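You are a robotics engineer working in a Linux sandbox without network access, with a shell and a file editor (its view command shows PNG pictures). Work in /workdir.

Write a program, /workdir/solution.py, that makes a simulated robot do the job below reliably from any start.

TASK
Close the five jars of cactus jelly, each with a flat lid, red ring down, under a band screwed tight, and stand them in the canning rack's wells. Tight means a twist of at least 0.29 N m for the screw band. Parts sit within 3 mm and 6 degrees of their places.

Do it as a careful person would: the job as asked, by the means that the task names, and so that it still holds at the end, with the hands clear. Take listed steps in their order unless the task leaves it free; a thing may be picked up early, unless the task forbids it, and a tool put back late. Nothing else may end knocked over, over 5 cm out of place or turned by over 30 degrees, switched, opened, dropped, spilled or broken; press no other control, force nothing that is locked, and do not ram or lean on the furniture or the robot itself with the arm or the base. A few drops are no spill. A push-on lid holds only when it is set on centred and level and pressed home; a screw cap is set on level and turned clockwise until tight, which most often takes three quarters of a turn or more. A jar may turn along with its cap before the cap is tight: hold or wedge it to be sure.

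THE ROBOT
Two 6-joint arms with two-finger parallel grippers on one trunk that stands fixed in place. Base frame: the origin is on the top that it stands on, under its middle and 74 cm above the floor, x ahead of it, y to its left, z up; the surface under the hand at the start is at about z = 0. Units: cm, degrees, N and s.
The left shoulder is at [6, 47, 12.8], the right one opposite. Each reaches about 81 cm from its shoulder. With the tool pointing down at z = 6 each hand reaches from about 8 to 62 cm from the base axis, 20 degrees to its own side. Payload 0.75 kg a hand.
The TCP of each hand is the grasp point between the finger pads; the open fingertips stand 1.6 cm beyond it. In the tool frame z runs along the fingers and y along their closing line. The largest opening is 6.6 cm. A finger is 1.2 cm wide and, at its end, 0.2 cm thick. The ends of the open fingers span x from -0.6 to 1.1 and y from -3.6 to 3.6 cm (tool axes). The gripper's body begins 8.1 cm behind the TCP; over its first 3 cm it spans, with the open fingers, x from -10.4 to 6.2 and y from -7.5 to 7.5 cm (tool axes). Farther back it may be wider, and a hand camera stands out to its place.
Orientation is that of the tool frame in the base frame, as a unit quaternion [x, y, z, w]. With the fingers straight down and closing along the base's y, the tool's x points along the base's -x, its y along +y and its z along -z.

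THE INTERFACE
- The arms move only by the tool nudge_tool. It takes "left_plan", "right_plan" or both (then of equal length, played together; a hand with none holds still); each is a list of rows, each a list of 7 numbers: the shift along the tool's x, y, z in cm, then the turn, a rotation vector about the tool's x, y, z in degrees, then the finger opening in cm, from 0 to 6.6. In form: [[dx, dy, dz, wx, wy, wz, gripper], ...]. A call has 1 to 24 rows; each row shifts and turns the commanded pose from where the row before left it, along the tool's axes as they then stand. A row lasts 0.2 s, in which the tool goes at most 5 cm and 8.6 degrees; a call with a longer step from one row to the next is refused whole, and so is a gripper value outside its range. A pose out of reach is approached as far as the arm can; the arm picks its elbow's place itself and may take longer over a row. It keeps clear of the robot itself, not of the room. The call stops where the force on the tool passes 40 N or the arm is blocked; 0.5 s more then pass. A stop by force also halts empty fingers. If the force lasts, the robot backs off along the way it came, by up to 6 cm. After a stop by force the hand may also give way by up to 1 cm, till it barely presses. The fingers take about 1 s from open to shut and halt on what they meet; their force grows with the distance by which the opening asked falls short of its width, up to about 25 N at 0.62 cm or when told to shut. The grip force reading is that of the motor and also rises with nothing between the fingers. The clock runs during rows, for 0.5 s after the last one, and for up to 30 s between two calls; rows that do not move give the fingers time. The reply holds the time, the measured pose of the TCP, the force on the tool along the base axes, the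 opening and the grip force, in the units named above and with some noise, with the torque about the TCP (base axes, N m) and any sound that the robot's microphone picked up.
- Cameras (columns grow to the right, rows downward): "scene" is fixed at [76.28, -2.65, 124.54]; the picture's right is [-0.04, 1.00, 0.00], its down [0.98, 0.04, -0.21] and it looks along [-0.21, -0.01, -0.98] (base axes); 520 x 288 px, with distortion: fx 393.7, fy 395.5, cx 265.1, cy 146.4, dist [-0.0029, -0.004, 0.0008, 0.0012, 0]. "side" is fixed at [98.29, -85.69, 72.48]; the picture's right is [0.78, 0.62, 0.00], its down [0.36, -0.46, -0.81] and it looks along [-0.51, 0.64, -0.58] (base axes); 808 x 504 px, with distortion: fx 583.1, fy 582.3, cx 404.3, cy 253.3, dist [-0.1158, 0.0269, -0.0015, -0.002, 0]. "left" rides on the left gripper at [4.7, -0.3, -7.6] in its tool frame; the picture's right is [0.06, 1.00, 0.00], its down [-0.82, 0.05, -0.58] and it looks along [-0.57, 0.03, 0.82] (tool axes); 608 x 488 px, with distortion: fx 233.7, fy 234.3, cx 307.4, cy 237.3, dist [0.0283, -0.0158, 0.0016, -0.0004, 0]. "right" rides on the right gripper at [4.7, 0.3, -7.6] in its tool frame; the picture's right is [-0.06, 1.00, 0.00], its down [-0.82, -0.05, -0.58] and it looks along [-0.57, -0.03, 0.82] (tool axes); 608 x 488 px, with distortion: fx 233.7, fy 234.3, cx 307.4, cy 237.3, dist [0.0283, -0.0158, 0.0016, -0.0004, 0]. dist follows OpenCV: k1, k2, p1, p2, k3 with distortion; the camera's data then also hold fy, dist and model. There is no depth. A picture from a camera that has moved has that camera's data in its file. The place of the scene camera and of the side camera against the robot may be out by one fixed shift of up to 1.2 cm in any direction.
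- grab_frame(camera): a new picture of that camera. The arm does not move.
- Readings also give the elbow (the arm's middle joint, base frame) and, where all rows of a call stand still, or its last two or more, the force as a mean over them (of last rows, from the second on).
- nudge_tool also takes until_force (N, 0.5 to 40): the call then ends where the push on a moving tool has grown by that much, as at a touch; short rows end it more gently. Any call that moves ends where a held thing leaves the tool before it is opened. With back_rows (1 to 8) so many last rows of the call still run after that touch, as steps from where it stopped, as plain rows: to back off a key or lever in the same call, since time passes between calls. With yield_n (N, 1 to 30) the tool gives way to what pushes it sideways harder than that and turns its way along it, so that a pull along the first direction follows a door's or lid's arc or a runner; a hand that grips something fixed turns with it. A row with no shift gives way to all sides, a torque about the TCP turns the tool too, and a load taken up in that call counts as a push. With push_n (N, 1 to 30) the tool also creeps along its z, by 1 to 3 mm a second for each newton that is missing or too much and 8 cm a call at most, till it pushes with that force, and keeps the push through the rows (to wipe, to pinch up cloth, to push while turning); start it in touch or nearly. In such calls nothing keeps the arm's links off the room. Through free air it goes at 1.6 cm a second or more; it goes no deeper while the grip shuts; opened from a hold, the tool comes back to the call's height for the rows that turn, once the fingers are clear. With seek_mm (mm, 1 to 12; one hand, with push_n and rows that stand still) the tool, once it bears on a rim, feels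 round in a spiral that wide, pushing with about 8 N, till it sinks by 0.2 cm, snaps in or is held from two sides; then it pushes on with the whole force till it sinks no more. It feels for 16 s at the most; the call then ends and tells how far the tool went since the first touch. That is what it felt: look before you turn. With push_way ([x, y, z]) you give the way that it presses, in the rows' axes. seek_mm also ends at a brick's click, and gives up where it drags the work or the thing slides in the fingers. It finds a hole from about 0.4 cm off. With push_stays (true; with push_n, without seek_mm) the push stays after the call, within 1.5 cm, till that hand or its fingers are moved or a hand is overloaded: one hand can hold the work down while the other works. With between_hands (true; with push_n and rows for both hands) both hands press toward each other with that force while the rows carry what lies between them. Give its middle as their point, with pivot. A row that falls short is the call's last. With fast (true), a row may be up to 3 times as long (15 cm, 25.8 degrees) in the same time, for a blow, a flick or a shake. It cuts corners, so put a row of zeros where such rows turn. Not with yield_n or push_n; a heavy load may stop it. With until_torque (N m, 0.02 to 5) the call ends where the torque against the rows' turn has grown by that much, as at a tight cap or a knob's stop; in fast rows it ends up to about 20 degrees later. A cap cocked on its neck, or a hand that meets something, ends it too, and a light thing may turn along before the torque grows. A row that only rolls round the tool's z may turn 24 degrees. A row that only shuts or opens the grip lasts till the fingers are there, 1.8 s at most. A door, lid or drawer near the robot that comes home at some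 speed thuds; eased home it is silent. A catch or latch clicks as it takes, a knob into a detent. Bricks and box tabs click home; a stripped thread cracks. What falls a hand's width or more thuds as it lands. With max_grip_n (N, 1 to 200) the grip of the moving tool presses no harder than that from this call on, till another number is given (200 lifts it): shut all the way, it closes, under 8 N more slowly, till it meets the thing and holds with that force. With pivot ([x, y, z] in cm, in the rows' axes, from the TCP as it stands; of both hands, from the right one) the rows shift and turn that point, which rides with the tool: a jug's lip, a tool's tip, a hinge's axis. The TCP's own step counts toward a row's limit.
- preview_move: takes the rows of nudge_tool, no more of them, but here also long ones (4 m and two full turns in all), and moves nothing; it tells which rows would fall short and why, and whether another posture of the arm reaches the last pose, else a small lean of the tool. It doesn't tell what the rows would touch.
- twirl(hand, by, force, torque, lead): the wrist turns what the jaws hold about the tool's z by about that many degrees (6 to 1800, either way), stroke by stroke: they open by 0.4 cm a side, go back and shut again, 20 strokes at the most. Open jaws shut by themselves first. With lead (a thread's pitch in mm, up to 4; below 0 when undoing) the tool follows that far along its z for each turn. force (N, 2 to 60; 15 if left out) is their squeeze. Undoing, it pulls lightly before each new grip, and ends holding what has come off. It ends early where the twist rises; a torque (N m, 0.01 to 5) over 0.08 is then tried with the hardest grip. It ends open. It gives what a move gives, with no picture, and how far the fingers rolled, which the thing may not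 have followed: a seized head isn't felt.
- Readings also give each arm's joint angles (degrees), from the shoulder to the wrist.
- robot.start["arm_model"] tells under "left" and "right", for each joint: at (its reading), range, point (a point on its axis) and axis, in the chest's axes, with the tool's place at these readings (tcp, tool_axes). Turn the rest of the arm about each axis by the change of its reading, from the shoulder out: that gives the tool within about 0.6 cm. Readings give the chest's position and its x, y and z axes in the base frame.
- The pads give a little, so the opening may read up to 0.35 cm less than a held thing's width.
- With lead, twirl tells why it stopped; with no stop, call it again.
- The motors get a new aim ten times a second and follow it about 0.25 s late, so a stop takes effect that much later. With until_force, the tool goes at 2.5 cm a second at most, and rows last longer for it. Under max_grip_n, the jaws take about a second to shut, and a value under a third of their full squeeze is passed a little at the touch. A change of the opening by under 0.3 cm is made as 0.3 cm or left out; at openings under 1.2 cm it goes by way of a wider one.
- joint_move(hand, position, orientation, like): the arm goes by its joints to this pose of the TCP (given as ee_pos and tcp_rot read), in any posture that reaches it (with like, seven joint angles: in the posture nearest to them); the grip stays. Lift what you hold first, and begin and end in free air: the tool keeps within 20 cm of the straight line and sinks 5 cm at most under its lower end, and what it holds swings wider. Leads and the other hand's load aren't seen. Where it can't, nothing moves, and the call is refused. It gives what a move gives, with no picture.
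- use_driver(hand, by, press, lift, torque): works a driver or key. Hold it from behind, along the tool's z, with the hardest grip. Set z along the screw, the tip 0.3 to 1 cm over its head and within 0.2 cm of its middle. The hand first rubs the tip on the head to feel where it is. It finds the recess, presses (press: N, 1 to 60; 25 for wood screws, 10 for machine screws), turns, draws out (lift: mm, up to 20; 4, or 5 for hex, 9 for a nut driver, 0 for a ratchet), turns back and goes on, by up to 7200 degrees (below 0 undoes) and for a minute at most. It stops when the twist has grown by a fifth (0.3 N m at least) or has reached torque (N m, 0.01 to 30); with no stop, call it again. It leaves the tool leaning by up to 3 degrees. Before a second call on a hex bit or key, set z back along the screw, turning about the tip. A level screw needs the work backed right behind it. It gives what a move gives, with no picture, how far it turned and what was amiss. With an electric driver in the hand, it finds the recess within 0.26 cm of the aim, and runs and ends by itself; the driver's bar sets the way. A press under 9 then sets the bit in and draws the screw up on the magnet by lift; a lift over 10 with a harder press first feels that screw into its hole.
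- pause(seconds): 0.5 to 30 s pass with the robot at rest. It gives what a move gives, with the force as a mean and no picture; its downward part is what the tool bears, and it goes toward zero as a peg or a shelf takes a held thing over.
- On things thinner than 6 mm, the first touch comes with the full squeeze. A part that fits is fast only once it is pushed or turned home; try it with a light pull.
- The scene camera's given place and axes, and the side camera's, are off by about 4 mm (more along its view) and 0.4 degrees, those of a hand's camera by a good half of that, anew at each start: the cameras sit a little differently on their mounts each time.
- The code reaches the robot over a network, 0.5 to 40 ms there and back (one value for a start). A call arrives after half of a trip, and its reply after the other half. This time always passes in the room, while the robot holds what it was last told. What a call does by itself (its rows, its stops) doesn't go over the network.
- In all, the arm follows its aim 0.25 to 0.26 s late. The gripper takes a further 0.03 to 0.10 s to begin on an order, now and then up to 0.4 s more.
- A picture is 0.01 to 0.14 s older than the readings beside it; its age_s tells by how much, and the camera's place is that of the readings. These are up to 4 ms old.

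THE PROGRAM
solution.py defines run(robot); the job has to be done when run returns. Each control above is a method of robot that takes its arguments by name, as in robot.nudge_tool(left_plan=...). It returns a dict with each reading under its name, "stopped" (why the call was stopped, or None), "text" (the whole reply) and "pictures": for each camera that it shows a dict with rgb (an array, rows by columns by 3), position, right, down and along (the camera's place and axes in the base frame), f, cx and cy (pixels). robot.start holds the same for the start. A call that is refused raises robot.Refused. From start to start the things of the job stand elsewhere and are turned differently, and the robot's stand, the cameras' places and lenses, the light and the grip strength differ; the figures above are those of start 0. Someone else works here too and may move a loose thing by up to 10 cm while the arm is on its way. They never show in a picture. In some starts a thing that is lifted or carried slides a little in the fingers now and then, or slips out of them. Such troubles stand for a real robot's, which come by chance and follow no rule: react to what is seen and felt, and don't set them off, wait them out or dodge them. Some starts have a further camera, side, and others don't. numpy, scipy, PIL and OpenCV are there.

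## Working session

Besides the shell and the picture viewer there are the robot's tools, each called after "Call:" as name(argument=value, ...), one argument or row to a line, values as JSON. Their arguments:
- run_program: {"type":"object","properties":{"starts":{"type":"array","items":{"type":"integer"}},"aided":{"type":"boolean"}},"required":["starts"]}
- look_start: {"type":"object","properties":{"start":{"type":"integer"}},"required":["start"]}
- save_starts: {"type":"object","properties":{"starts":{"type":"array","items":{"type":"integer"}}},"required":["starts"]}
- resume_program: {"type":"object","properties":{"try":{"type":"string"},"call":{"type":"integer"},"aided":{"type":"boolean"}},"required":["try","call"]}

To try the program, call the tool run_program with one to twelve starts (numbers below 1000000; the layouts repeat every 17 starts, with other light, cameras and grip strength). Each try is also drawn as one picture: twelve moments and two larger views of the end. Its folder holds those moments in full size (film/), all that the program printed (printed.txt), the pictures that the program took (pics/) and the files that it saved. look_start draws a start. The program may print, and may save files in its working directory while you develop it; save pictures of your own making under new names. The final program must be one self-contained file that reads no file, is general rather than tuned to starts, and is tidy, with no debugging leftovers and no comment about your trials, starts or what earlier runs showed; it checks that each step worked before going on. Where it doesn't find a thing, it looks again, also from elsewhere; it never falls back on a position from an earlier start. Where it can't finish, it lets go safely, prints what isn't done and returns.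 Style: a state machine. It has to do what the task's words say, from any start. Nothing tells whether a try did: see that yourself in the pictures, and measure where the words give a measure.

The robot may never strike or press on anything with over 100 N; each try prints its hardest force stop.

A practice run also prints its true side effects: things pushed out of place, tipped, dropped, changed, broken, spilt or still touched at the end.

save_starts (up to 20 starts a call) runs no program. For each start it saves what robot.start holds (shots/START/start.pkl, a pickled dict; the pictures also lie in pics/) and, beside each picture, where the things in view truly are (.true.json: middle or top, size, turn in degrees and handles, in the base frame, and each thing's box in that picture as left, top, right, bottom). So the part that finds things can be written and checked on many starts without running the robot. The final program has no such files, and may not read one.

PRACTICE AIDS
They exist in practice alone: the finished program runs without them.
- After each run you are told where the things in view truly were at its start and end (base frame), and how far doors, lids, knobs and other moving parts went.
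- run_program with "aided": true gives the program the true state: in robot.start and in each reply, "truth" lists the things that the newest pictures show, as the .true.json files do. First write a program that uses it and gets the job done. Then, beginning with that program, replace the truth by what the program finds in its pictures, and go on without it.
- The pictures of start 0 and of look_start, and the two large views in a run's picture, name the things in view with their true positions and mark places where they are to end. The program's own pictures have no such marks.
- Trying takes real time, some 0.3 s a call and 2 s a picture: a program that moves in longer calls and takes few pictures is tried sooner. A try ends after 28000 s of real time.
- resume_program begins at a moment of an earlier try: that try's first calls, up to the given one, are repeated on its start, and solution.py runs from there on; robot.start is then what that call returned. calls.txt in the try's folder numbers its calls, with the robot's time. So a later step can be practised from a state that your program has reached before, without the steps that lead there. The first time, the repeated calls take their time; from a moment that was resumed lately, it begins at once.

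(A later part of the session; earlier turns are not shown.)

```bash
cd /workdir && sed -n 900,1305p src/f_job.py
```

```text
        grip = self.best_grip(arm, [lid], grips, self.under(lid))[1]
        at, beyond_it = lid.centre + grip.offset, 1.7 * unit(cross(grip.r[:, 1], lid.normal))
        arm.put(HEEL, at + beyond_it + 1.6 * UP, grip.r, step=1.0, exact=0.1)
        flat = lid.centre[2] - self.room.floor(lid.centre) < 0.85
        arm.put(HEEL, at + beyond_it, step=0.5, exact=None if flat else 0.1, learn=not flat)
        arm.put(HEEL, at, step=0.4, learn=not flat)
        lag = (arm.pose[0] + arm.pose[1] @ HEEL - at) @ unit(beyond_it)
        if flat and lag > 0.2:
            log("flat", arm.pose[0] + arm.pose[1] @ HEEL - at, arm.read("contact_force"))  # DEV
            arm.shift(-lag * unit(beyond_it), step=0.3, learn=False)
        log("at", arm.pose[0] + arm.pose[1] @ HEEL - at, arm.read("contact_force"))  # DEV
        self.room.forget(lid)
        arm.hold(lid)
        if not 6.0 < arm.fingers(5.6, force=LID_SQUEEZE) < 6.4:
            log("w", arm.width)  # DEV
            self.leave(arm)
            raise Trouble("the fingers have missed the lid")
        arm.shift(3 * UP, step=1.0)
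        if 1.2 < lid.centre[2] - self.room.floor(lid.centre) < 2.2:
            self.room.learn(Part("puck", lid.foot))
        self.check_hold(arm)
        return self.set_lid if self.work else self.next_step

    def nudge_lid(self, lid):
        """A lid that overhangs the rim is pushed toward the middle with the shut fingertips, till it drops into its seat."""
        def nudges(lid):
            for way, pitch in itertools.product((inward, -inward), (0, 10)):
                grip = Grip(PAD, jar.centre - lid.centre - 0.45 * UP, attitude(bearing(way), pitch - 10 * (way is not inward)))
                tips = box((TIP_FRONT, TIP_BACK), (0, 0), (TIP_Z, TIP_Z)) - PAD
                home, out = 3.4 + (tips @ grip.r.T @ inward).max(), apart(lid.centre, jar.centre) + 0.8
                grip.stops = [grip.offset - (home + off) * inward + up * UP for off, up in ((out, 3), (out, 0), (0, 0), (1, 0), (1, 4))]
                yield grip

        arm, jar, inward = self.left, self.work, unit(at_height(self.work.centre - lid.centre, 0))
        arm.fingers(0.0)
        grip = self.best_grip(arm, [lid], nudges, [jar])[1]
        above, *push = lid.centre + grip.stops
        arm.travel(PAD, above, grip.r, exact=0.1)
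        for at, step, exact in zip(push, (0.6, 0.15, 0.4, 0.8), (0.08, 0.1, None, None)):
            arm.put(PAD, at, step=step, exact=exact)
            log("nudge", arm.pose[0] + arm.pose[1] @ PAD - at, arm.read("contact_force"))  # DEV
        self.setbacks += 1
        return self.inspect_station

    def over_jar(self, kind):
        """Brings the held part over the jar, and measures both; the jar shows a top of this kind."""
        arm, top = self.left, self.work.centre
        r = self.carrying_attitude(arm, top)
        ahead = 1.5 if kind == "lid" else 5.0 - 0.115 * angle_between(r[:, 2], -UP)
        arm.travel(arm.held.centre, top + 4.2 * UP + ahead * cross(r[:, 1], UP), r, exact=0.2)
        expected = top + (kind == "lid") * LID_RISE * UP
        found = locate(self.check_hold(arm), kind, expected, UP, 1.0, 0.4, 2.0)
        log("under it", found.centre - top, "q %.2f %.2f" % (found.quality, found.shown))  # DEV
        if found.quality < 0.42 or found.shown < 0.12 or abs(found.centre[2] - expected[2]) > 0.35:
            raise Trouble("the jar is not where it was")
        self.work.centre = at_height(found.centre, top[2])

    def lower_on_jar(self, height, above, beside=0.0):
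        """Levels the held part a little above the jar, and lowers it till its top is this much higher than the rim."""
        arm, top = self.left, self.work.centre + beside + height * UP
        arm.put(arm.held.centre, top + (above + 0.5) * UP, levelled(arm.aim[1], arm.held), step=0.8)
        arm.put(arm.held.centre, top + above * UP, step=0.25, exact=0.05)
        log("above", arm.carried.centre - top - above * UP)  # DEV
        arm.put(arm.held.centre, top, step=0.3, learn=False)
        log("lowered", arm.carried.centre - top, arm.read("contact_force"))  # DEV

    def set_lid(self):
        arm = self.left
        self.over_jar("jar")
        self.lower_on_jar(LID_RISE + 0.1, 1.4)
        self.leave(arm)
        return self.inspect_station

    def take_band(self, band=None, then=None):
        def grips(band):
            return band_grips(arm.facing(band.centre) + self.change, band.normal)

        arm = self.left
        band, grip = self.choose("band", band, grips)
        arm.travel(PAD, band.centre + 4.5 * UP + 0.5 * grip.ahead, grip.r)
        band = self.recheck(band)
        arm.opening = 2.6
        grip = self.best_grip(arm, [band], grips, self.under(band))[1]
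        arm.travel(PAD, band.centre + grip.offset + 2 * band.normal, grip.r, (band, *self.under(band)), exact=0.12)
        arm.put(PAD, band.centre + grip.offset, step=0.6, exact=0.08)
        if not 0.4 < arm.fingers(0.0) < 1.3:
            log("w", arm.width)  # DEV
            raise Trouble("the fingers have missed the band's wall")
        self.room.forget(band)
        arm.hold(band)
        arm.shift(3 * UP, step=1.0)
        self.check_hold(arm)
        return then or (self.inspect_station if self.under(band) else self.set_band)

    def set_band(self):
        """A band fits the lid closely. Where its wall comes to rest on the lid, it is lifted and tried a little to one side."""
        arm = self.left
        for beside in (0 * UP, 0 * UP, *0.13 * spokes(UP, 3)):
            self.over_jar("lid")
            self.lower_on_jar(BAND_RISE, 0.8, beside)
            self.check_hold(arm)
            log("set", beside, arm.carried.centre - self.work.centre, "%.1f" % arm.carried.lean, arm.read("contact_force"))  # DEV
            if arm.carried.foot[2] + 3.45 * np.sin(arm.carried.lean * RADIAN) < self.work.centre[2] + LID_RISE - 0.22:
                self.leave(arm)
                return self.inspect_station
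            arm.shift(1.6 * UP, step=0.5, learn=False)
        raise Trouble("the band catches on the lid")

    def tighten(self, band):
        """One stroke of the wrist. Where the fingertips have slid on a band that is down, they take a firmer hold."""
        jar = self.work
        if jar.strokes >= MOST_STROKES:
            jar.tight, self.slack_bands = True, self.slack_bands + 1
            return self.inspect_closed_jar
        down = jar.strokes > 0 and band.centre[2] - jar.centre[2] < 0.65
        jar.wedged = down and not jar.wedged and (len(jar.twists) > 2 or jar.strokes > 3)
        stroke = (WedgedStroke if jar.wedged else Stroke)(self.left, band, jar, self.feel, 15 if down else 30)
        stroke.press()
        stroke.turn()
        stroke.lift()
        log("twists" + " wedged" * jar.wedged, np.array(jar.twists), self.feel.free_twist, self.feel.offset)  # DEV
        jar.tight = twist_of(jar.twists) > TIGHT + 0.03
        if jar.tight:
            print(f"Band {len(self.stowed) + 1} has taken a twist of {twist_of(jar.twists):.2f} N m.")
        return self.inspect_station

    # ------------------------------------------------------------ standing it in the rack

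    def take_closed_jar(self, well, arm, pitch):
        self.tried.append((well, arm, pitch))
        self.make_way_for(arm).open()
        self.check_rack(arm, well)
        jar = self.work.closed
        grip = self.best_grip(arm, [jar], lambda jar: root_grips(arm.facing(jar.centre), pitch), (self.work, self.room.rack))[1]
        self.lift_closed_jar(arm, grip, pitch)
        return partial(self.stow, arm, well, pitch)

    def right_closed_jar(self):
        """A closed jar that leans is taken along its own axis, from whichever side has room, and stood up."""
        jar, stops = self.work.closed, ((0.0, 0.0), (0.0, 5.0), (-6.0, 10.0))
        ways = [(arm, grip, pitch) for arm, pitch, yaw in itertools.product(self.arms, (44, 32, 54), range(0, 360, 72))
                for grip in root_grips(yaw, pitch, jar.normal, stops)]
        rooms = [min(self.room_for(arm, jar, grip, [self.work]), BERTH) - 0.3 * self.tried.count((arm, pitch)) for arm, grip, pitch in ways]
        arm, grip, pitch = ways[int(np.argmax(rooms))]
        log("askew", arm.hand, pitch, grip.r[:, 2], max(rooms))  # DEV
        if max(rooms) < -0.4:
            self.room.forget(self.work)
            return partial(self.push_clear, self.room.learn(Part("lying closed jar", jar.centre, jar.normal)))
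        self.tried.append((arm, pitch))
        self.make_way_for(arm).open()
        self.lift_closed_jar(arm, grip, pitch)
        return partial(self.bring_jar, arm)

    def lift_closed_jar(self, arm, grip, pitch):
        jar = self.work.closed
        up, clear = jar.normal, max(jar.normal @ grip.r @ (ROOT - PAD), 0.0)
        for back, rise, reach, spare in ((6.0, 5.0, 2.0, []), (0.07 * (pitch - 30), max(2.5, 0.15 * pitch - 6.8), 0.8, [self.work])):
            arm.travel(ROOT, jar.centre - back * grip.ahead + (clear + rise) * up, grip.r, spare, exact=0.15)
            band = locate(arm.look(), "band", jar.centre, up, reach, 0.4 * reach, 2.0)
            log("closed", band.centre - jar.centre, "q %.2f %.2f" % (band.quality, band.shown))  # DEV
            if not seen_well(band):
                raise Trouble("the closed jar is not where it was")
            jar.centre = band.centre
        arm.put(ROOT, jar.centre + (clear + 0.3) * up, step=0.7, exact=0.06)
        arm.put(ROOT, jar.centre + 0.3 * up, step=0.35, exact=0.1)
        arm.put(ROOT, jar.centre + grip.offset, step=0.3)
        log("at", arm.pose[0] + arm.pose[1] @ ROOT - jar.centre - grip.offset, arm.read("contact_force"))  # DEV
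        if not 5.9 < arm.fingers(5.0) < 6.5:
            log("w", arm.width)  # DEV
            raise Trouble("the fingers have missed the closed jar")
        self.room.forget(self.work)
        arm.hold(jar, JAR_WEIGHT)
        arm.held.centre -= EY * arm.held.centre[1]
        arm.shift(4.2 * unit(up + UP), step=0.6)

    def check_rack(self, arm, well):
        """Measures the rack from where the hand will come to this well; if it has been moved, finds it again."""
        room, free = self.room, [k for k in range(WELLS) if k not in self.stowed]
        for distance, pitch, yaw in ((19, 35, 0), (22, 40, 15), (16, 45, -15)):
            shot = arm.view(wells_of(room.rack)[well], distance, pitch, yaw=yaw + self.change)
            for jar in (self.work, *self.stowed.values()):
                shot.hide_ahead(jar.outline(), 3)
            wells = wells_in(shot, room.rack, free)
            if well in wells or len(wells) > 2:
                break
        else:
            self.move_rack(find_rack(arm.view(at_height(room.rack.origin, WELL_HEIGHT), 30, 20), room.rack, 11.0))
            raise Trouble("the well is not where it was")
        before = wells_of(room.rack)[well]  # DEV
        self.move_rack(rack_through({k: ring.centre for k, ring in wells.items()},
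                                    [ring.quality * (2 if k == well else 1) for k, ring in wells.items()], room.rack))
        log("well", well, wells_of(room.rack)[well], "moved", wells_of(room.rack)[well] - before, well in wells and wells[well].centre - wells_of(room.rack)[well], {k: round(float(w.quality), 2) for k, w in wells.items()})  # DEV

    def move_rack(self, rack):
        self.room.rack = rack
        for well, jar in self.stowed.items():
            jar.centre = self.jar_in(well).centre

    def stow(self, arm, well, pitch):
        """The jar hides its ring from the camera, so the hand feels whether it goes in, and tries beside if not."""
        ring, foot = wells_of(self.room.rack)[well], arm.held.foot
        with arm.unladen():
            grip = self.best_grip(arm, [self.jar_in(well)], lambda jar: root_grips(arm.facing(ring), pitch), [self.room.rack])[1]
        arm.travel(foot, ring + 3.2 * UP, levelled(grip.r, arm.held), exact=0.25)
        for ahead, aside in ((0.1, 0), (0.6, 0), (-0.35, 0), (0.1, 0.55), (0.1, -0.55), (1.1, 0)):
            beside = ahead * grip.ahead + aside * cross(UP, grip.ahead)
            arm.put(foot, ring + beside + 0.8 * UP, step=0.5, exact=0.07)
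            arm.put(foot, ring + beside - 1.5 * UP, step=0.3, learn=False)
            if -0.7 < arm.carried.foot[2] - ring[2] < -0.3:
                arm.shift(-0.7 * UP, step=0.3, learn=False)
            log("probe", beside, "foot", arm.carried.foot - ring, "F", arm.read("contact_force"), arm.width)  # DEV
            if arm.carried.foot[2] < ring[2] - 0.7:
                break
            if arm.carried.foot[2] > ring[2] + 0.5:
                raise Trouble("something is in the way above the ring")
            arm.put(foot, ring + beside + 0.8 * UP, step=0.5, learn=False)
        else:
            raise Trouble("the jar does not go into its ring")
        spot = at_height(ring + beside + np.clip(arm.carried.foot - ring - beside, -0.2, 0.2), RACK_FLOOR)
        arm.put(foot, spot - 0.2 * UP, step=0.3, learn=False)
        log("down", arm.carried.foot - spot, "F", arm.read("contact_force"))  # DEV
        self.leave(arm, spot)
        return self.inspect_closed_jar

    def inspect_closed_jar(self):
        """Sees where the closed jar stands. Once it is in its well, looks over the station for the next."""
        band = self.top_of_work(self.busy)[0]
        self.work.normal = band.normal if band.lean > 6 else UP
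        self.work.centre = band.centre - (CLOSED_HEIGHT - JAR_HEIGHT) * self.work.normal
        if band.lean > 6:
            self.setbacks += 1
            return self.right_closed_jar if self.setbacks <= MOST_SETBACKS else self.finish
        stands_in = next((well for well in range(WELLS) if apart(band.centre, self.jar_in(well).centre) < 1.0
                          and abs(band.centre[2] - self.jar_in(well).centre[2]) < 0.5), None)
        well, arm, pitch = self.plan(self.work.closed, stands_in)[0][1:]
        if well != stands_in:
            return partial(self.take_closed_jar, well, arm, pitch)
        self.stowed[well] = self.room.learn(self.jar_in(well))
        self.work, self.tried, self.setbacks = None, [], 0
        if len(self.stowed) < WELLS:
            self.notice(self.busy.view(self.station, 26, 20), ("lid", "band"))
        return self.next_step

    # ------------------------------------------------------------ troubles, and the end

    def recover(self, trouble):
        print("Trouble:", trouble)
        self.troubles, self.setbacks = self.troubles + 1, self.setbacks + 1
        if HALT: return None  # DEV
        if self.troubles > MOST_TROUBLES + 3 or self.setbacks > MOST_SETBACKS + 3:
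            for arm in self.arms:
                arm.release()
            return self.report
        return self.regroup

    def regroup(self):
        """Gets the hands clear, finds out what they still hold, and picks the job up from there."""
        for arm in self.arms:
            if arm.held and not arm.gripping:
                if arm.held.kind not in ("lid", "band") and self.work:
                    self.place_work(arm.carried.middle, lost=True)
                arm.held, arm.load = None, 0.0
            arm.withdraw()
        given_up = self.troubles > MOST_TROUBLES or self.setbacks > MOST_SETBACKS
        for arm in self.arms:
            if arm.held and arm.held.kind not in ("lid", "band"):
                self.work = self.work or Work(arm.carried.centre)
                arm.load = JAR_WEIGHT
                return partial(self.bring_jar, arm, self.setbacks > 2)
        if self.left.held and (given_up or self.setbacks > 3):
            return self.put_aside
        if given_up:
            return self.finish
        if self.station is None:
            return self.survey
        return self.next_step if self.work and (self.work.lost or self.work.tight) else self.take_stock

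    def take_stock(self):
        if self.work:
            self.work.top = self.top_of_work(self.make_way_for(self.left))[0].kind
        for arm in self.arms:
            self.search(arm)
        return self.next_step

    def finish(self):
        if self.left.held:
            self.put_aside()
        for arm in (self.busy, *self.arms):
            arm.park()
        return self.report

    def report(self):
        undone = WELLS - len(self.stowed)
        print(f"Not done: {undone} of the jars do not stand closed in the rack." if undone else "All jars stand closed in the rack.")
        if self.slack_bands:
            print(f"Not done: {self.slack_bands} of the bands did not reach the twist that counts as tight.")


class Feel:
    """What turning loose bands has shown: the twist that friction takes, and how far a band's axis is from where it is seen."""

    def __init__(self):
        self.twists, self.offset = [], np.zeros(3)

    @property
    def free_twist(self):
        return np.median(self.twists or 0.15)

    def find_axis(self, misses):
        """Fingertips that stand off a band's middle are carried round its axis. The misses are given by the roll."""
        circle = np.c_[np.ones(len(misses)), np.exp(-1j * RADIAN * np.array(list(misses)))]
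        axis = np.linalg.lstsq(circle, np.array(list(misses.values())) @ [1, 1j, 0], rcond=None)[0][0]
        self.offset = np.clip(self.offset + [axis.real, axis.imag, 0], -0.3, 0.3)


class Stroke:
    """Turns a band by friction: the open fingertips press on its flange while the wrist rolls."""

    POINT, OPENING, DEPTH = np.array([0.2, 0.0, TIP_Z]), 6.25, 0.0
    FIRST, LAST, LIGHT, FIRM = -162.0, 160.0, 18.0, 28.0

    def __init__(self, arm, band, jar, feel, stride):
        self.arm, self.jar, self.feel, self.centre, self.yaw = arm, jar, feel, band.centre, arm.facing(band.centre)
        self.roll, self.stride, self.force, self.lopsided = self.FIRST, stride, 0.0, 0.0
        self.shift, self.tilt, self.miss = np.zeros((3, 3))

    @property
    def going(self):
        """Whether the fingertips are still in their place and the band can do with more."""
        return self.roll < self.LAST and size(self.miss[:2]) < 0.65 and twist_of(self.jar.twists) < TIGHT + 0.08

    def command(self, roll, force):
        arm, r = self.arm, to_matrix(self.tilt) @ attitude(self.yaw, 0.0, roll)
        near = arm.q + np.eye(6)[5] * (self.roll - roll) * np.sign(arm.model.axes[5, 2])
        q = arm.model.solve(self.centre + self.shift - r @ self.POINT, r, near, self.POINT)[0]
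        return q + arm.lead(q, np.array([0, 1, 1, 0, 0, 0]) * min(force / 4, 1), force)

    def step(self, by, force):
        """Rolls on, then trims the pose by what is felt. Gives the twist against the roll."""
        arm, count = self.arm, max(2, int(abs(by) / 8) + 1)
        commands = [self.command(self.roll + by * k / count, self.force + (force - self.force) * k / count) for k in range(1, count + 1)]
        arm.send(commands + commands[-1:] * 3)
        self.roll, self.force = self.roll + by, force
        (p, r), torque = arm.pose, arm.read("ft_torque")
        self.miss, self.lopsided = p + r @ self.POINT - self.centre, torque @ r[:, 0]
        self.tilt += 0.3 * r[:, 0] * self.lopsided
        self.shift = np.r_[self.shift[:2] - 0.3 * self.miss[:2], self.miss[2]]
        log("  roll %4d %2d" % (self.roll, force), "e", self.miss, "F", arm.read("contact_force"), "T", torque @ r, "w %.2f" % arm.width, angles(self))  # DEV
        return -float(torque @ r[:, 2])

    def press(self):
        arm, r = self.arm, attitude(self.yaw, 0.0, self.FIRST)
        arm.travel(self.POINT, self.centre + 3 * UP, r, exact=0.15)
        band = locate(arm.look(), "band", self.centre, UP, 1.0, 0.5, 3.0)
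        log("band", band.centre - self.centre, band.quality)  # DEV
        if not seen_well(band):
            raise Trouble("the band is not where it was")
        self.centre = band.centre + self.feel.offset
        arm.fingers(self.OPENING)
        arm.put(self.POINT, self.centre + 0.6 * UP, step=0.8, exact=0.06)
        arm.put(self.POINT, self.centre - self.DEPTH * UP, step=0.2, learn=False)
        self.jar.strokes += 1
        self.step(0, 8.0)
        self.step(0, self.LIGHT)

    def lift(self):
        self.step(0, 0.0)
        self.arm.put(self.POINT, self.centre + 3 * UP, attitude(self.yaw, 0.0, self.roll), step=1.0)

    def turn(self):
        """Where the band is stiff, the hand goes on in short steps and presses harder."""
        twists, feel, first = self.jar.twists, self.feel, self.jar.strokes == 1
        misses, firm_steps, most = {}, 2 * bool(twists), len(twists) + 10
        while self.going and len(twists) < most:
            twist = self.step(min(10 if firm_steps else self.stride, self.LAST - self.roll), self.FIRM if firm_steps else self.LIGHT)
            firm_steps = max(firm_steps - 1, 0)
            if first and self.roll < self.FIRST + 130:
                feel.twists.append(twist)
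            elif twist > feel.free_twist + 0.12:
                twists.append(twist - feel.free_twist)
                firm_steps = 2
            if not twists:
                misses[self.roll] = self.miss
        if first and len(misses) > 4:
            feel.find_axis(misses)


class WedgedStroke(Stroke):
    """The fingertips press on the lid, inside the flange, and are spread against the flange's edge."""

    POINT, OPENING, DEPTH = PAD, 4.6, 0.2

    def turn(self):
        for count in range(10):
            self.step(3, self.FIRM)
            if count and abs(self.lopsided) < 0.35:
                self.arm.fingers(6.0)
                while self.going and self.roll < self.FIRST + 100 and self.arm.width < 5.3:
                    self.jar.twists.append(self.step(6, self.FIRM) - self.feel.free_twist)
                self.arm.fingers(self.OPENING)
                break


def run(robot):
    job = Job(robot)
    job.run(job.survey)
```

```bash
cd /workdir && cat src/c_arm.py
```

```text
# ---------------------------------------------------------------- the arms

OPEN = 6.6
JOINTS = [0, 1, 3, 4, 5, 6]
BACKLASH = np.array([0.25, 0.2, 0.56, 0.1, 0.16, 0.33])
SOFTNESS = np.array([0.23, 0.23, 0.25, 0.0, 0.0, 0.0])  # degrees per N m
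# How far off the readings may be: joint zeros (degrees), the arm's foot, the tool's place (cm) and its turn.
ERROR_SPREAD = np.array([1.5, 0.6, 0.6, 3.0, 3.0, 3.0, 1.0, 0.4, 0.5, 0.3, 0.3, 0.3, 0.4, 0.4, 0.4])


# The hand's bulk in the tool frame: rail, mount, camera and wrist, and one finger counted from its pad.
PALM = np.vstack([box((-2.5, 2.5), (-7.5, 7.5), (-8.1, -11.1)), box((-10.4, -6.0), (-2.2, 2.2), (-8.0, -12.0)),
                  box((3.2, 6.2), (-1.8, 1.8), (-7.6, -11.0)), box((-2.5, 2.5), (-2.5, 2.5), (-11.1, -22.5))])
FINGER = np.vstack([box((-2.0, 2.35), (0.75, 4.3), (-5.6, -8.0)), *(
    np.linspace(tip, root, 8) for tip, root in (([TIP_BACK, TIP_THICK, TIP_Z], [2.3, 3.3, -5.4]), ([TIP_BACK, 0, TIP_Z], [2.3, 0.7, -5.4]),
                                               ([TIP_FRONT, 0, TIP_Z], [-2.3, 0.6, -4.4]), ([TIP_FRONT, TIP_THICK, TIP_Z], [-2.3, 2.6, -5.4])))])
# The links' undersides, from their joints: toward the next joint, along the joint's axis, and up.
UPPER_ARM = np.vstack([box((12.0, 30.0), (-2.2, 2.2), (-1.4, -1.4), 1.2), box((28.3, 28.3), (-4.7, 4.7), (-7.6, -1.4), 1.2)]) @ turn(EY, 11.3)
FOREARM = np.vstack([box((0.0, 6.0), (-5.1, 5.1), (-1.7, -1.7), 1.5), box((7.5, 30.0), (-2.4, 2.4), (-2.2, -2.2), 1.6)])
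BERTH, LOW_BERTH = 2.0, 1.4  # the room that the arms like to keep round them, and what will do to keep a jar low
LEAST_BEND = 32.0  # a straighter elbow is hard to steer


class Link:
    """The robot and its newest readings."""

    def __init__(self, robot):
        self.robot, self.reading = robot, robot.start
        self.count = 0  # DEV
        self.truth = robot.start.get("truth")  # DEV

    def call(self, name, **arguments):
        self.count += 1  # DEV
        try:
            reply = getattr(self.robot, name)(**arguments)
        except self.robot.Refused as refusal:
            raise Trouble(f"the robot refused a call ({refusal})") from refusal
        if "left_ee_pos" in reply:
            self.reading = reply
        self.truth = reply.get("truth") or self.truth  # DEV
        return reply


class Linkage:
    """An arm's kinematics, and the errors of its readings as far as its camera has shown them."""

    def __init__(self, start, hand):
        model, chest, origin = start["arm_model"][hand], np.array(start["chest axes"]).T, start["chest position"]
        self.zero, self.limits = np.array(model["at"])[JOINTS], np.array(model["range"])[JOINTS]
        self.points = np.array(model["point"])[JOINTS] @ chest.T + origin
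        self.axes = unit(np.array(model["axis"])[JOINTS] @ chest.T)
        u, _, v = np.linalg.svd(chest @ np.array(model["tool_axes"]).T)
        self.tool = chest @ model["tcp"] + origin, u @ v
        self.error = np.zeros(len(ERROR_SPREAD))
        self.sightings = []

    def chain(self, q):
        """The tool's pose as it is read at these angles, and each joint's place and axis."""
        rotation, shift, points, axes = np.eye(3), np.zeros(3), [], []
        for point, axis, angle in zip(self.points, self.axes, q - self.zero):
            points.append(rotation @ point + shift)
            axes.append(rotation @ axis)
            joint = turn(axis, angle)
            rotation, shift = rotation @ joint, shift + rotation @ (point - joint @ point)
        return rotation @ self.tool[0] + shift, rotation @ self.tool[1], np.array(points), np.array(axes)

    def true_chain(self, q):
        p, r, points, axes = self.chain(q + self.error[:6])
        foot, shift, twist = self.error[6:].reshape(3, 3)
        return p + foot + r @ shift, r @ to_matrix(twist), points + foot, axes

    @staticmethod
    def jacobian(point, points, axes):
        return np.vstack([cross(axes, point - points).T * RADIAN, axes.T])

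    def angles(self, reading, hand):
        """The joint angles, refined by the finer readings of the tool and the elbow."""
        rough = np.array(reading[hand + "_joint angles"])[JOINTS]
        p, r, points, axes = self.chain(rough)
        elbow = self.jacobian(points[2], points, axes)[:3] * [1, 1, 0, 0, 0, 0]
        seen = Rotation.from_quat(reading[hand + "_tcp_rot"]).as_matrix()
        misfit = np.r_[reading[hand + "_ee_pos"] - p, to_vector(seen @ r.T), reading[hand + "_elbow"] - points[2]]
        weight = 1 / np.repeat([0.01, 0.04, 0.015, 0.04, 0.04], 3)
        rows = np.vstack([self.jacobian(p, points, axes), elbow, np.eye(6)]) * weight[:, None]
        return rough + np.linalg.lstsq(rows, np.r_[misfit, np.zeros(6)] * weight, rcond=None)[0]

    def solve(self, p, r, q, point=np.zeros(3)):
        """Angles near q for a true pose, and the miss. Where wrist or elbow get straight, it turns round the tool's point."""
        q, goal = np.array(q, float), p + r @ point
        weight = np.array([120, 120, 120, 5, 5, 0.5])
        for _ in range(40):
            at, axes_now, points, axes = self.true_chain(q)
            at = at + axes_now @ point
            misfit = np.r_[goal - at, to_vector(r @ axes_now.T)]
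            calm = np.eye(6)[3] * max(np.cos(q[4] * RADIAN), 0) ** 16 / 6
            bend = np.eye(6)[2] * 4.0 * (q[2] < LEAST_BEND)
            rows = np.vstack([self.jacobian(at, points, axes) * weight[:, None], calm, bend, 0.02 * np.eye(6)])
            step = np.linalg.lstsq(rows, np.r_[misfit * weight, -calm @ q, bend @ (LEAST_BEND - q), np.zeros(6)], rcond=None)[0]
            q = np.clip(q + step / max(1, np.abs(step).max() / 15), *(self.limits + [3, -3]).T)
            if np.abs(step).max() < 0.005:
                break
        return q, size(misfit * [1, 1, 1, 0.1, 0.1, 0.02])

    def calibrate(self):
        """Finds the errors under which all sightings of each part agree, with level tops at their places as far as known."""
        known = dict(sighting[1:3] for sighting in self.sightings)
        keys, count, places = list(known), len(self.error), {}
        expected, spread = np.concatenate(list(known.values())), np.tile([0.5, 0.5, 0.1], len(keys))
        given = ~np.isnan(expected)
        for slack in (10.0, 4.0, 2.0, 2.0, 2.0):
            chains = {q: self.true_chain(np.array(q)) for q in {sighting[0] for sighting in self.sightings}}
            basis, rows, misfits = np.eye(count + 3 * len(keys)), [], []
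            for q, key, _, eye, centre, normal in self.sightings:
                p, r, points, axes = chains[q]
                at, up, sight, column = p + r @ centre, r @ normal, r @ (centre - eye), count + 3 * keys.index(key)
                row, weight = np.zeros((5, len(basis))), np.eye(5) / 0.05
                row[:3, :count] = np.c_[self.jacobian(at, points, axes)[:3], np.eye(3), r, cross(r.T, at - p).T * RADIAN]
                row[3:, :count] = np.c_[cross(axes, up).T, np.zeros((3, 6)), cross(r.T, up).T][:2] * RADIAN
                row[:3, column:column + 3] = -np.eye(3)
                far = max(size(sight), 15)
                weight[:3, :3] = np.vstack([spokes(unit(sight), 4)[:2] / (0.0025 * far), unit(sight) / (0.0007 * far ** 2)])
                rows.append(weight @ row)
                misfits.append(weight @ np.r_[places.setdefault(key, at) - at, -up[:2]])
            rows = np.vstack([*rows, (basis[count:] / spread[:, None])[given]])
            misfits = np.concatenate([*misfits, ((expected - np.concatenate([places[key] for key in keys])) / spread)[given]])
            weighted, prior = rows.T / (1 + (misfits / slack) ** 2), basis[:count] / ERROR_SPREAD[:, None]
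            step = np.linalg.solve(weighted @ rows + prior.T @ prior, weighted @ misfits - prior.T @ (self.error / ERROR_SPREAD))
            self.error = self.error + step[:count]
            places = {key: places[key] + shift for key, shift in zip(keys, step[count:].reshape(-1, 3))}
        self.fitness = np.median(np.abs(misfits[:5 * len(self.sightings)].reshape(-1, 5)), 0)  # DEV
        return places


class Arm:
    """Moves one hand by true poses, making up for the joints' friction, and takes its pictures."""
    slipped = False  # DEV

    def __init__(self, link, hand, room):
        self.link, self.hand, self.room, self.model = link, hand, room, Linkage(link.robot.start, hand)
        self.shoulder, self.opening, self.load, self.held = self.model.points[1], OPEN, 0.0, None
        self.known, self.camera_errors = (None, None), []
        self.astray = self.slipped = False
        self.restart()

    def read(self, name):
        return np.array(self.link.reading[f"{self.hand}_{name}"])

    @property
    def q(self):
        if self.known[0] is not self.link.reading:
            self.known = self.link.reading, self.model.angles(self.link.reading, self.hand)
        return self.known[1]

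    @property
    def pose(self):
        return self.model.true_chain(self.q)[:2]

    @property
    def width(self):
        return float(self.read("gripper_width"))

    @property
    def carried(self):
        return self.held.moved(*self.pose)

    @property
    def gripping(self):
        return not self.slipped and self.width > max(self.opening + 0.08, 0.3)

    def touches(self, part):
        """Whether both fingers bear on a part that is given in the tool frame."""
        face = np.vstack([np.linspace([x, 0, TIP_Z], [1.9 * x - 0.5, 0.16, 0], 4) for x in (TIP_FRONT, 0.4, TIP_BACK)])
        return all(-1.3 < part.distance((face + EY * self.width / 2) * [1, side, 1]).min() < 0.35 for side in (1, -1))

    def hold(self, part, load=0.0):
        p, r = self.pose
        self.held, self.load, self.slipped = part.moved(-r.T @ p, r.T), load, False

    @contextmanager
    def unladen(self, opening=None):
        """For plans that are to leave what is held out of account, or need another opening."""
        before = self.held, self.opening
        self.held, self.opening = None, self.opening if opening is None else opening
        try:
            yield
        finally:
            self.held, self.opening = before

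    def restart(self):
        """After a stop the robot's command is where the tool stands."""
        self.command, self.bias, self.aim, self.anchor = self.model.chain(self.q)[:2], np.zeros(6), self.pose, PAD

    def facing(self, p):
        return bearing(np.asarray(p) - self.shoulder)

    def play(self, rows, **options):
        for first in range(0, len(rows), 24):
            plan = [[float(v) for v in row] for row in rows[first:first + 24]]
            reply = self.link.call("nudge_tool", **{self.hand + "_plan": plan}, **options)
            self.astray = self.astray or any("out of reach" in name for name in reply)
            if any("out of reach" in name for name in reply): print("  !", self.link.count, [v for k, v in reply.items() if "reach" in k])  # DEV
            if reply["stopped"]: print("  ! stop", self.link.count, [l for l in reply["text"].split("\n") if l.startswith(self.hand + "_") and l[len(self.hand) + 1] in "ecg" or ":" not in l[:22]], len(plan))  # DEV
            if reply["stopped"]:
                self.slipped = self.slipped or "left the tool" in reply["stopped"]
                self.restart()
                raise Trouble(reply["stopped"].split(";")[0])

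    def send(self, commands):
        """Commands one set of joint angles after the other."""
        rows = []
        for command in commands:
            (p0, r0), (p, r) = self.command, self.model.chain(command)[:2]
            spin = to_vector(r0.T @ r)
            n = int(max(1, np.ceil(size(p - p0) / 4.9), np.ceil(size(spin) / 8.5)))
            rows += [[*((r0 @ to_matrix(spin * i / n)).T @ (p - p0) / n), *(spin / n), self.opening] for i in range(n)]
            self.command = p, r
        self.play(rows)

    def lead(self, q, way, push=0.0):
        """How far the joints' command has to be ahead for them to move this way and push down with this force."""
        p, r, points, axes = self.model.chain(q)
        levers = [self.model.jacobian(at, points, axes)[2] / RADIAN / 100 for at in (p, points[2], points[4], p - 10 * r[:, 2])]
        torque = levers[0] * (self.load - push)
        burden = np.eye(6)[1] * (sum(levers[1:]) + 0.12 * torque)
        sag = 1.25 * burden + 0.9 * np.eye(6)[1] + SOFTNESS * torque * [1, 0.35, 1, 1, 1, 1]
        return self.bias + sag + way * (BACKLASH + 0.5 * np.abs(burden))

    def track(self, path, learn=True):
        """Follows joint angles; each joint is led by its backlash, in the way that it is moving."""
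        path = np.vstack([self.q, path])
        ways = np.clip(np.diff(path, axis=0) * (len(path) - 1) / 0.06, -1, 1)
        commands = [q + self.lead(q, way) for q, way in zip(path, np.vstack([ways[0], ways]))]
        self.send(commands[int(len(ways) == 1):])
        if learn:
            miss = path[-1] - self.q
            self.bias = np.clip(self.bias + (abs(ways[-1]) > 0.9) * np.where(abs(miss) > 0.25, 0.8, 0.5) * miss, -2.5, 2.5)

    def line(self, q, point, at, r, step, spin_step=6.0):
        """The postures that take a point of the tool from where it is in a posture straight to a place."""
        p0, r0 = self.model.true_chain(q)[:2]
        spin, first, path = to_vector(r0.T @ r), p0 + r0 @ point, []
        n = int(max(1, np.ceil(size(at - first) / step), np.ceil(size(spin) / spin_step)))
        for share in np.arange(1, n + 1) / n:
            axes = r0 @ to_matrix(spin * share)
            q, miss = self.model.solve(first + share * (at - first) - axes @ point, axes, q, point)
            if miss > (1.2 if share == 1 else 2.0):
                raise Trouble(f"the {self.hand} hand does not reach {at.round()}")
            path.append(q)
        return path

    def put(self, point, at, r=None, step=2.0, spin_step=6.0, exact=None, learn=True):
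        """Takes a point of the tool straight to a place, and to within exact cm if that is given."""
        r = self.aim[1] if r is None else r
        self.track(self.line(self.q, point, at, r, step, spin_step), learn)
        self.aim, self.anchor = (at - r @ point, r), point
        if exact:
            self.settle(point, exact)

    def room_along(self, point, poses, spare):
        """The least room and ease on straight lines from here through these places and attitudes."""
        path = [self.q]
        try:
            for at, r in poses:
                path += self.line(path[-1], point, at, r, 2.5, 8.0)
        except Trouble:
            return -np.inf
        return min(min(self.room_at(q, spare), self.ease(q)) for q in path[1:])

    def shift(self, by, **options):
        self.put(self.anchor, self.aim[0] + self.aim[1] @ self.anchor + by, **options)

    def settle(self, point, exact):
        """Trims the pose with as few joints as will do, since each joint that moves lands a little off."""
        weight, before = 1 / np.repeat([0.03, 0.4], 3), np.inf
        for _ in range(5):
            p, r, points, axes = self.model.true_chain(self.q)
            goal_p, goal_r = self.model.true_chain(self.model.solve(*self.aim, self.q, point)[0])[:2]
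            misfit = np.r_[goal_p + goal_r @ point - p - r @ point, to_vector(goal_r @ r.T)]
            if size(misfit[:3]) < exact and size(misfit[3:]) < 1 or size(misfit[:3]) > max(0.3, 0.85 * before):
                return
            before, choices = size(misfit[:3]), []
            for base, shoulder, elbow, roll in itertools.product((0, 1), repeat=4):
                rows = self.model.jacobian(p + r @ point, points, axes) * weight[:, None] * [base, shoulder, elbow, 1, 1, roll]
                step = np.linalg.solve(rows.T @ rows + 0.3 * np.eye(6), rows.T @ (misfit * weight))
                cost = size(rows @ step - misfit * weight) ** 2 + size(0.08 * rows) ** 2 + 0.3 * step @ step
                choices.append((cost, step))
            self.track([self.q + min(choices, key=lambda choice: choice[0])[1]])

    def posture(self, point, at, r, near=None):
        """Joint angles, with elbow and wrist both bent, that put a point of the tool at a place; None if there are none."""
        if near is None:
            base = self.model.zero[0] + self.model.axes[0, 2] * (self.facing(at) - self.facing(self.model.tool[0]))
            near = [base, 10, 80, 0, max(90 - angle_between(r[:, 2], -UP), 45), 0]
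        q, miss = self.model.solve(at - r @ point, r, near, point)
        return q if miss < 0.25 and q[4] > 8 else None

    @staticmethod
    def ease(q):
        """How far a posture is from a straight elbow, a straight wrist and the end of the roll, on the scale of room."""
        return min(0.1 * (q[2] - 28), 0.13 * (q[4] - 6), 0.1 * (169 - abs(q[5])))

    def bulk(self, q):
        """Points that fill the arm's links, the hand and what it holds."""
        p, r, points, axes = self.model.true_chain(q)
        finger, elbow = FINGER + [0, self.opening / 2, 0], points[2] + (self.shoulder - points[1]) / 2
        tool = np.vstack([PALM, finger, finger * [1, -1, 1], *([self.held.outline()] if self.held else [])])
        links = [start + shape @ np.array([unit(end - start), axes[1], cross(unit(end - start), axes[1])])
                 for start, end, shape in ((self.shoulder, elbow, UPPER_ARM), (elbow, points[4], FOREARM))]
        return np.vstack([p + tool @ r.T, *links])

    def room_at(self, q, spare=()):
        if q is None:
            return -np.inf
        points, mount = self.bulk(q), Part("arm's foot", self.shoulder + 4 * UP)
        return min(self.room.distance(points, spare), mount.distance(points[:len(PALM)]).min())

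    def raised(self, q, level):
        """The posture lifted till the hand is above a level, and drawn in as far as keeps the elbow bent and off the card."""
        (p, r), rise = self.model.true_chain(q)[:2], level - self.bulk(q)[:-len(UPPER_ARM) - len(FOREARM), 2].min()
        wanted, options = min(self.room.card_distance(self.bulk(q)) - 0.1, BERTH), [(-np.inf, q)]
        for pull in (0.0, 0.3, 0.6, 1.0) if rise > 0 else ():
            lifted = self.posture(np.zeros(3), p + rise * (UP - pull * heading(self.facing(p))), r, q)
            if lifted is not None:
                options.append((min(self.room.card_distance(self.bulk(lifted)), wanted) + min(self.ease(lifted) - 1, 0), lifted))
                if options[-1][0] == wanted:
                    break
        return max(options, key=lambda option: option[0])[1]

    def stages(self, q0, q1, step):
        """Into how many steps of this length the move between two postures falls."""
        (p0, r0), (p1, r1) = self.model.true_chain(q0)[:2], self.model.true_chain(q1)[:2]
        spin = max(size(to_vector(r0.T @ r1)), np.abs(q1 - q0).max())
        return int(np.ceil(max(size(p1 - p0) / step, spin / (1.8 * step))))

    def between(self, a, b):
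        return np.linspace(a, b, self.stages(a, b, 2.5) + 1)

    def detour(self, start, goal, spare):
        """A level way round what stands between two postures, nearer to the shoulder or farther out; None if there is none."""
        least, ways = min(LOW_BERTH, self.room_at(start, spare), self.room_at(goal, spare)) - 0.05, [(0.0, [start])]
        for q in np.linspace(start, goal, int(self.stages(start, goal, 9.0)) + 2)[1:]:
            (p, r), reached = self.model.true_chain(q)[:2], []
            stops = [goal] if np.allclose(q, goal) else [
                self.posture(PAD, p + r @ PAD - pull * heading(self.facing(p)), turn(UP, off) @ r, q)
                for pull, off in itertools.product(range(-9, 25, 3), (0, 22, -22))]
            for stop in stops:
                if stop is not None and self.ease(stop) > 0.3 and self.room_at(stop, spare) > least:
                    options = sorted(((cost + size(stop - way[-1]) ** 2, way) for cost, way in ways), key=lambda option: option[0])
                    free = ((cost, [*way, stop]) for cost, way in options[:6]
                            if all(self.room_at(on, spare) > least for on in self.between(way[-1], stop)[1:-1]))
                    reached += itertools.islice(free, 1)
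            ways = reached
            if not ways:
                return None
        return ways[0][1]

    def route(self, start, goal, spare):
        """The lowest way between two postures that has room, as the postures at its corners. Glass goes round rather than over."""
        routes = []
        for level, around in [(0.0, False), (4.0, False), (6.2, False), *[(6.2, True)] * bool(self.load),
                              *((level, False) for level in (9.0, 12.2, 13.2, 17.0, 22.0, 29.0))]:
            ends = [self.raised(start, level), self.raised(goal, level)]
            corners = [start, *(around and self.detour(*ends, spare) or ends), goal]
            gaps = np.array([self.room_at(q, spare) for a, b in zip(corners, corners[1:]) for q in self.between(a, b)])
            steps = 0.3 * np.arange(len(gaps)) - 0.3
            wanted = np.minimum(LOW_BERTH - 0.1 if self.load else BERTH, np.minimum(gaps[0] + steps, gaps[-1] + steps[::-1]) - 0.1 * around)
            routes.append((np.min(gaps - wanted), corners))
            if routes[-1][0] >= 0:
                break
        spare_room, corners = max(routes, key=lambda route: route[0])
        if self.load: log("route", level, around, len(corners), "%.2f" % spare_room)  # DEV
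        if spare_room < 0: print("  ! tight route", self.hand, round(spare_room, 2))  # DEV
        if spare_room < -BERTH:
            raise NoWay(f"there is no free way for the {self.hand} arm")
        return corners

    def travel(self, point, at, r, spare=(), exact=None):
        """Takes a point of the tool to a place, round what is in the way, starting and stopping gently."""
        goal = self.posture(point, at, r)
        if goal is None:
            raise Trouble(f"the {self.hand} hand does not reach {at.round()}")
        if self.astray:
            self.astray = False
            self.link.call("joint_move", hand=self.hand, position=self.read("ee_pos").tolist(),
                           orientation=self.read("tcp_rot").tolist(), like=self.read("joint angles").tolist())
            self.restart()
        corners = self.route(self.q, goal, spare)
        for a, b in zip(corners, corners[1:]):
            count = self.stages(a, b, 2.0 if self.load else 3.5)
            stops = np.linspace(a, b, int(np.ceil(count / 19)) + 1)
            for first, last in zip(stops, stops[1:]):
                speeds = np.r_[0.3, 0.7, np.ones(int(np.ceil(count / (len(stops) - 1))) - 1), 0.6, 0.25]
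                self.track(first + np.outer(np.cumsum(speeds) / speeds.sum(), last - first))
        self.aim, self.anchor = (at - r @ point, r), point
        if exact:
            self.settle(point, exact)

    def try_view(self, place, distance, pitch, roll=0.0, yaw=0.0, study_fingers=False):
        """A picture of a place from this distance; the hand leans and turns otherwise where it must."""
        aside = np.copysign(0.5 * distance + 1.5, -self.held.centre[1] - 1) if self.held else 0.0
        point = np.array([4.7 - 0.14 * distance, aside, 0.99 * distance - 7.6])
        for off, more in itertools.product((0, 20, -20), (0, 7, 14, -7, 21, 28, -14, 35, 42, -21)):
            r = attitude(self.facing(place) + yaw + off, pitch + more, roll)
            if self.room_at(self.posture(point, place, r)) > 0.5 * BERTH:
                with suppress(NoWay):
                    self.travel(point, place, r)
                    shot = self.look(study_fingers)
                    if self.held:
                        shot.hide(self.carried.outline(), 4)
                    return shot

    def view(self, place, *pose, **options):
        shot = self.try_view(place, *pose, **options)
        if not shot:
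            raise Trouble(f"the {self.hand} camera gets no view of {place.round()}")
        return shot

    def park(self):
        """Draws the hand back above the arm's own side of the top."""
        at = at_height(self.shoulder, 24.0) + 30.0 * EX
        if size(self.pose[0] - at) > 5:
            self.travel(PAD, at, attitude(0.0, 15.0))

    def fingers(self, *openings, force=200.0):
        self.opening = openings[-1]
        self.play([[0, 0, 0, 0, 0, 0, opening] for opening in openings], max_grip_n=force)
        return self.width

    def open(self):
        """The gripper leaves out small changes, so from a light grip it opens by way of a narrower aim."""
        for detour, force in (([], 200.0), ([OPEN - 0.5], 4.0), ([OPEN - 0.5], 200.0)):
            if self.opening < OPEN or self.width < OPEN - 0.06 or self.read("finger_force") > 2.5:
                self.fingers(*detour, OPEN, force=force)

    def let_go(self, opening=OPEN):
        self.held, self.load = None, 0.0
        if opening < OPEN:
            self.fingers(opening)
        else:
            self.open()

    def withdraw(self):
        """Lifts the hand off whatever it was at."""
        p, r = self.aim = self.pose
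        if not self.held:
            self.let_go(OPEN if self.opening > 3 else 2.6)
        if p[2] < 15 or self.room_at(self.q) < 1:
            ways = [[(p + r @ WAIST + 4.5 * UP, turn(r[:, 1], -more) @ r)] for more in (0, 5, 10)]
            way = max(ways, key=lambda way: min(self.room_along(WAIST, way, [self.room.rack, *self.room.parts]), 0.8))
            with suppress(Trouble):
                self.put(WAIST, *way[0], step=0.7, learn=False)

    def release(self):
        """The last resort: what is held is lowered till it touches, and let go."""
        with suppress(Trouble):
            if self.held:
                down = 2.0 * self.pose[1][2]
                self.play([[*-down, 0, 0, 0, self.opening]] * int(self.pose[0][2] / 2), until_force=15.0)
        with suppress(Trouble):
            self.let_go(OPEN if self.opening > 3 else 2.6)
            self.play([[0, 0, -2.0, 0, 0, 0, self.opening]] * 3)

    def look(self, study_fingers=False):
        """A picture of the hand camera, placed in the true frame."""
        shot = Shot(self.link.call("grab_frame", camera=self.hand)["pictures"][self.hand])
        p, r = self.model.chain(self.q)[:2]
        shot.move(-r.T @ p, r.T)
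        shot.q = self.q
        if study_fingers:
            self.camera_errors.append(camera_error(shot, *finger_edges(self.width), (14, 9, 5, 3, 2)))
        best = sorted(self.camera_errors, key=lambda error: -error[2])[:5]
        shot.origin = shot.origin + (np.median([error[0] for error in best], 0) if best else 0)
        shot.hide_fingers(np.zeros(3), np.eye(3), self.width)
        shot.tool = np.zeros(3), np.eye(3)
        self.place(shot)
        keep(self, shot)  # DEV
        return shot

    def place(self, shot):
        """Puts a shot where the newest calibration has it."""
        (p0, r0), (p, r) = shot.tool, self.model.true_chain(shot.q)[:2]
        shot.move(p - r @ r0.T @ p0, r @ r0.T)
        shot.tool = p, r

    def note(self, shot, key, place, seen):
        p, r = shot.tool
        self.model.sightings.append((tuple(shot.q), key, place, (shot.origin - p) @ r, (seen.centre - p) @ r, seen.normal @ r))
```

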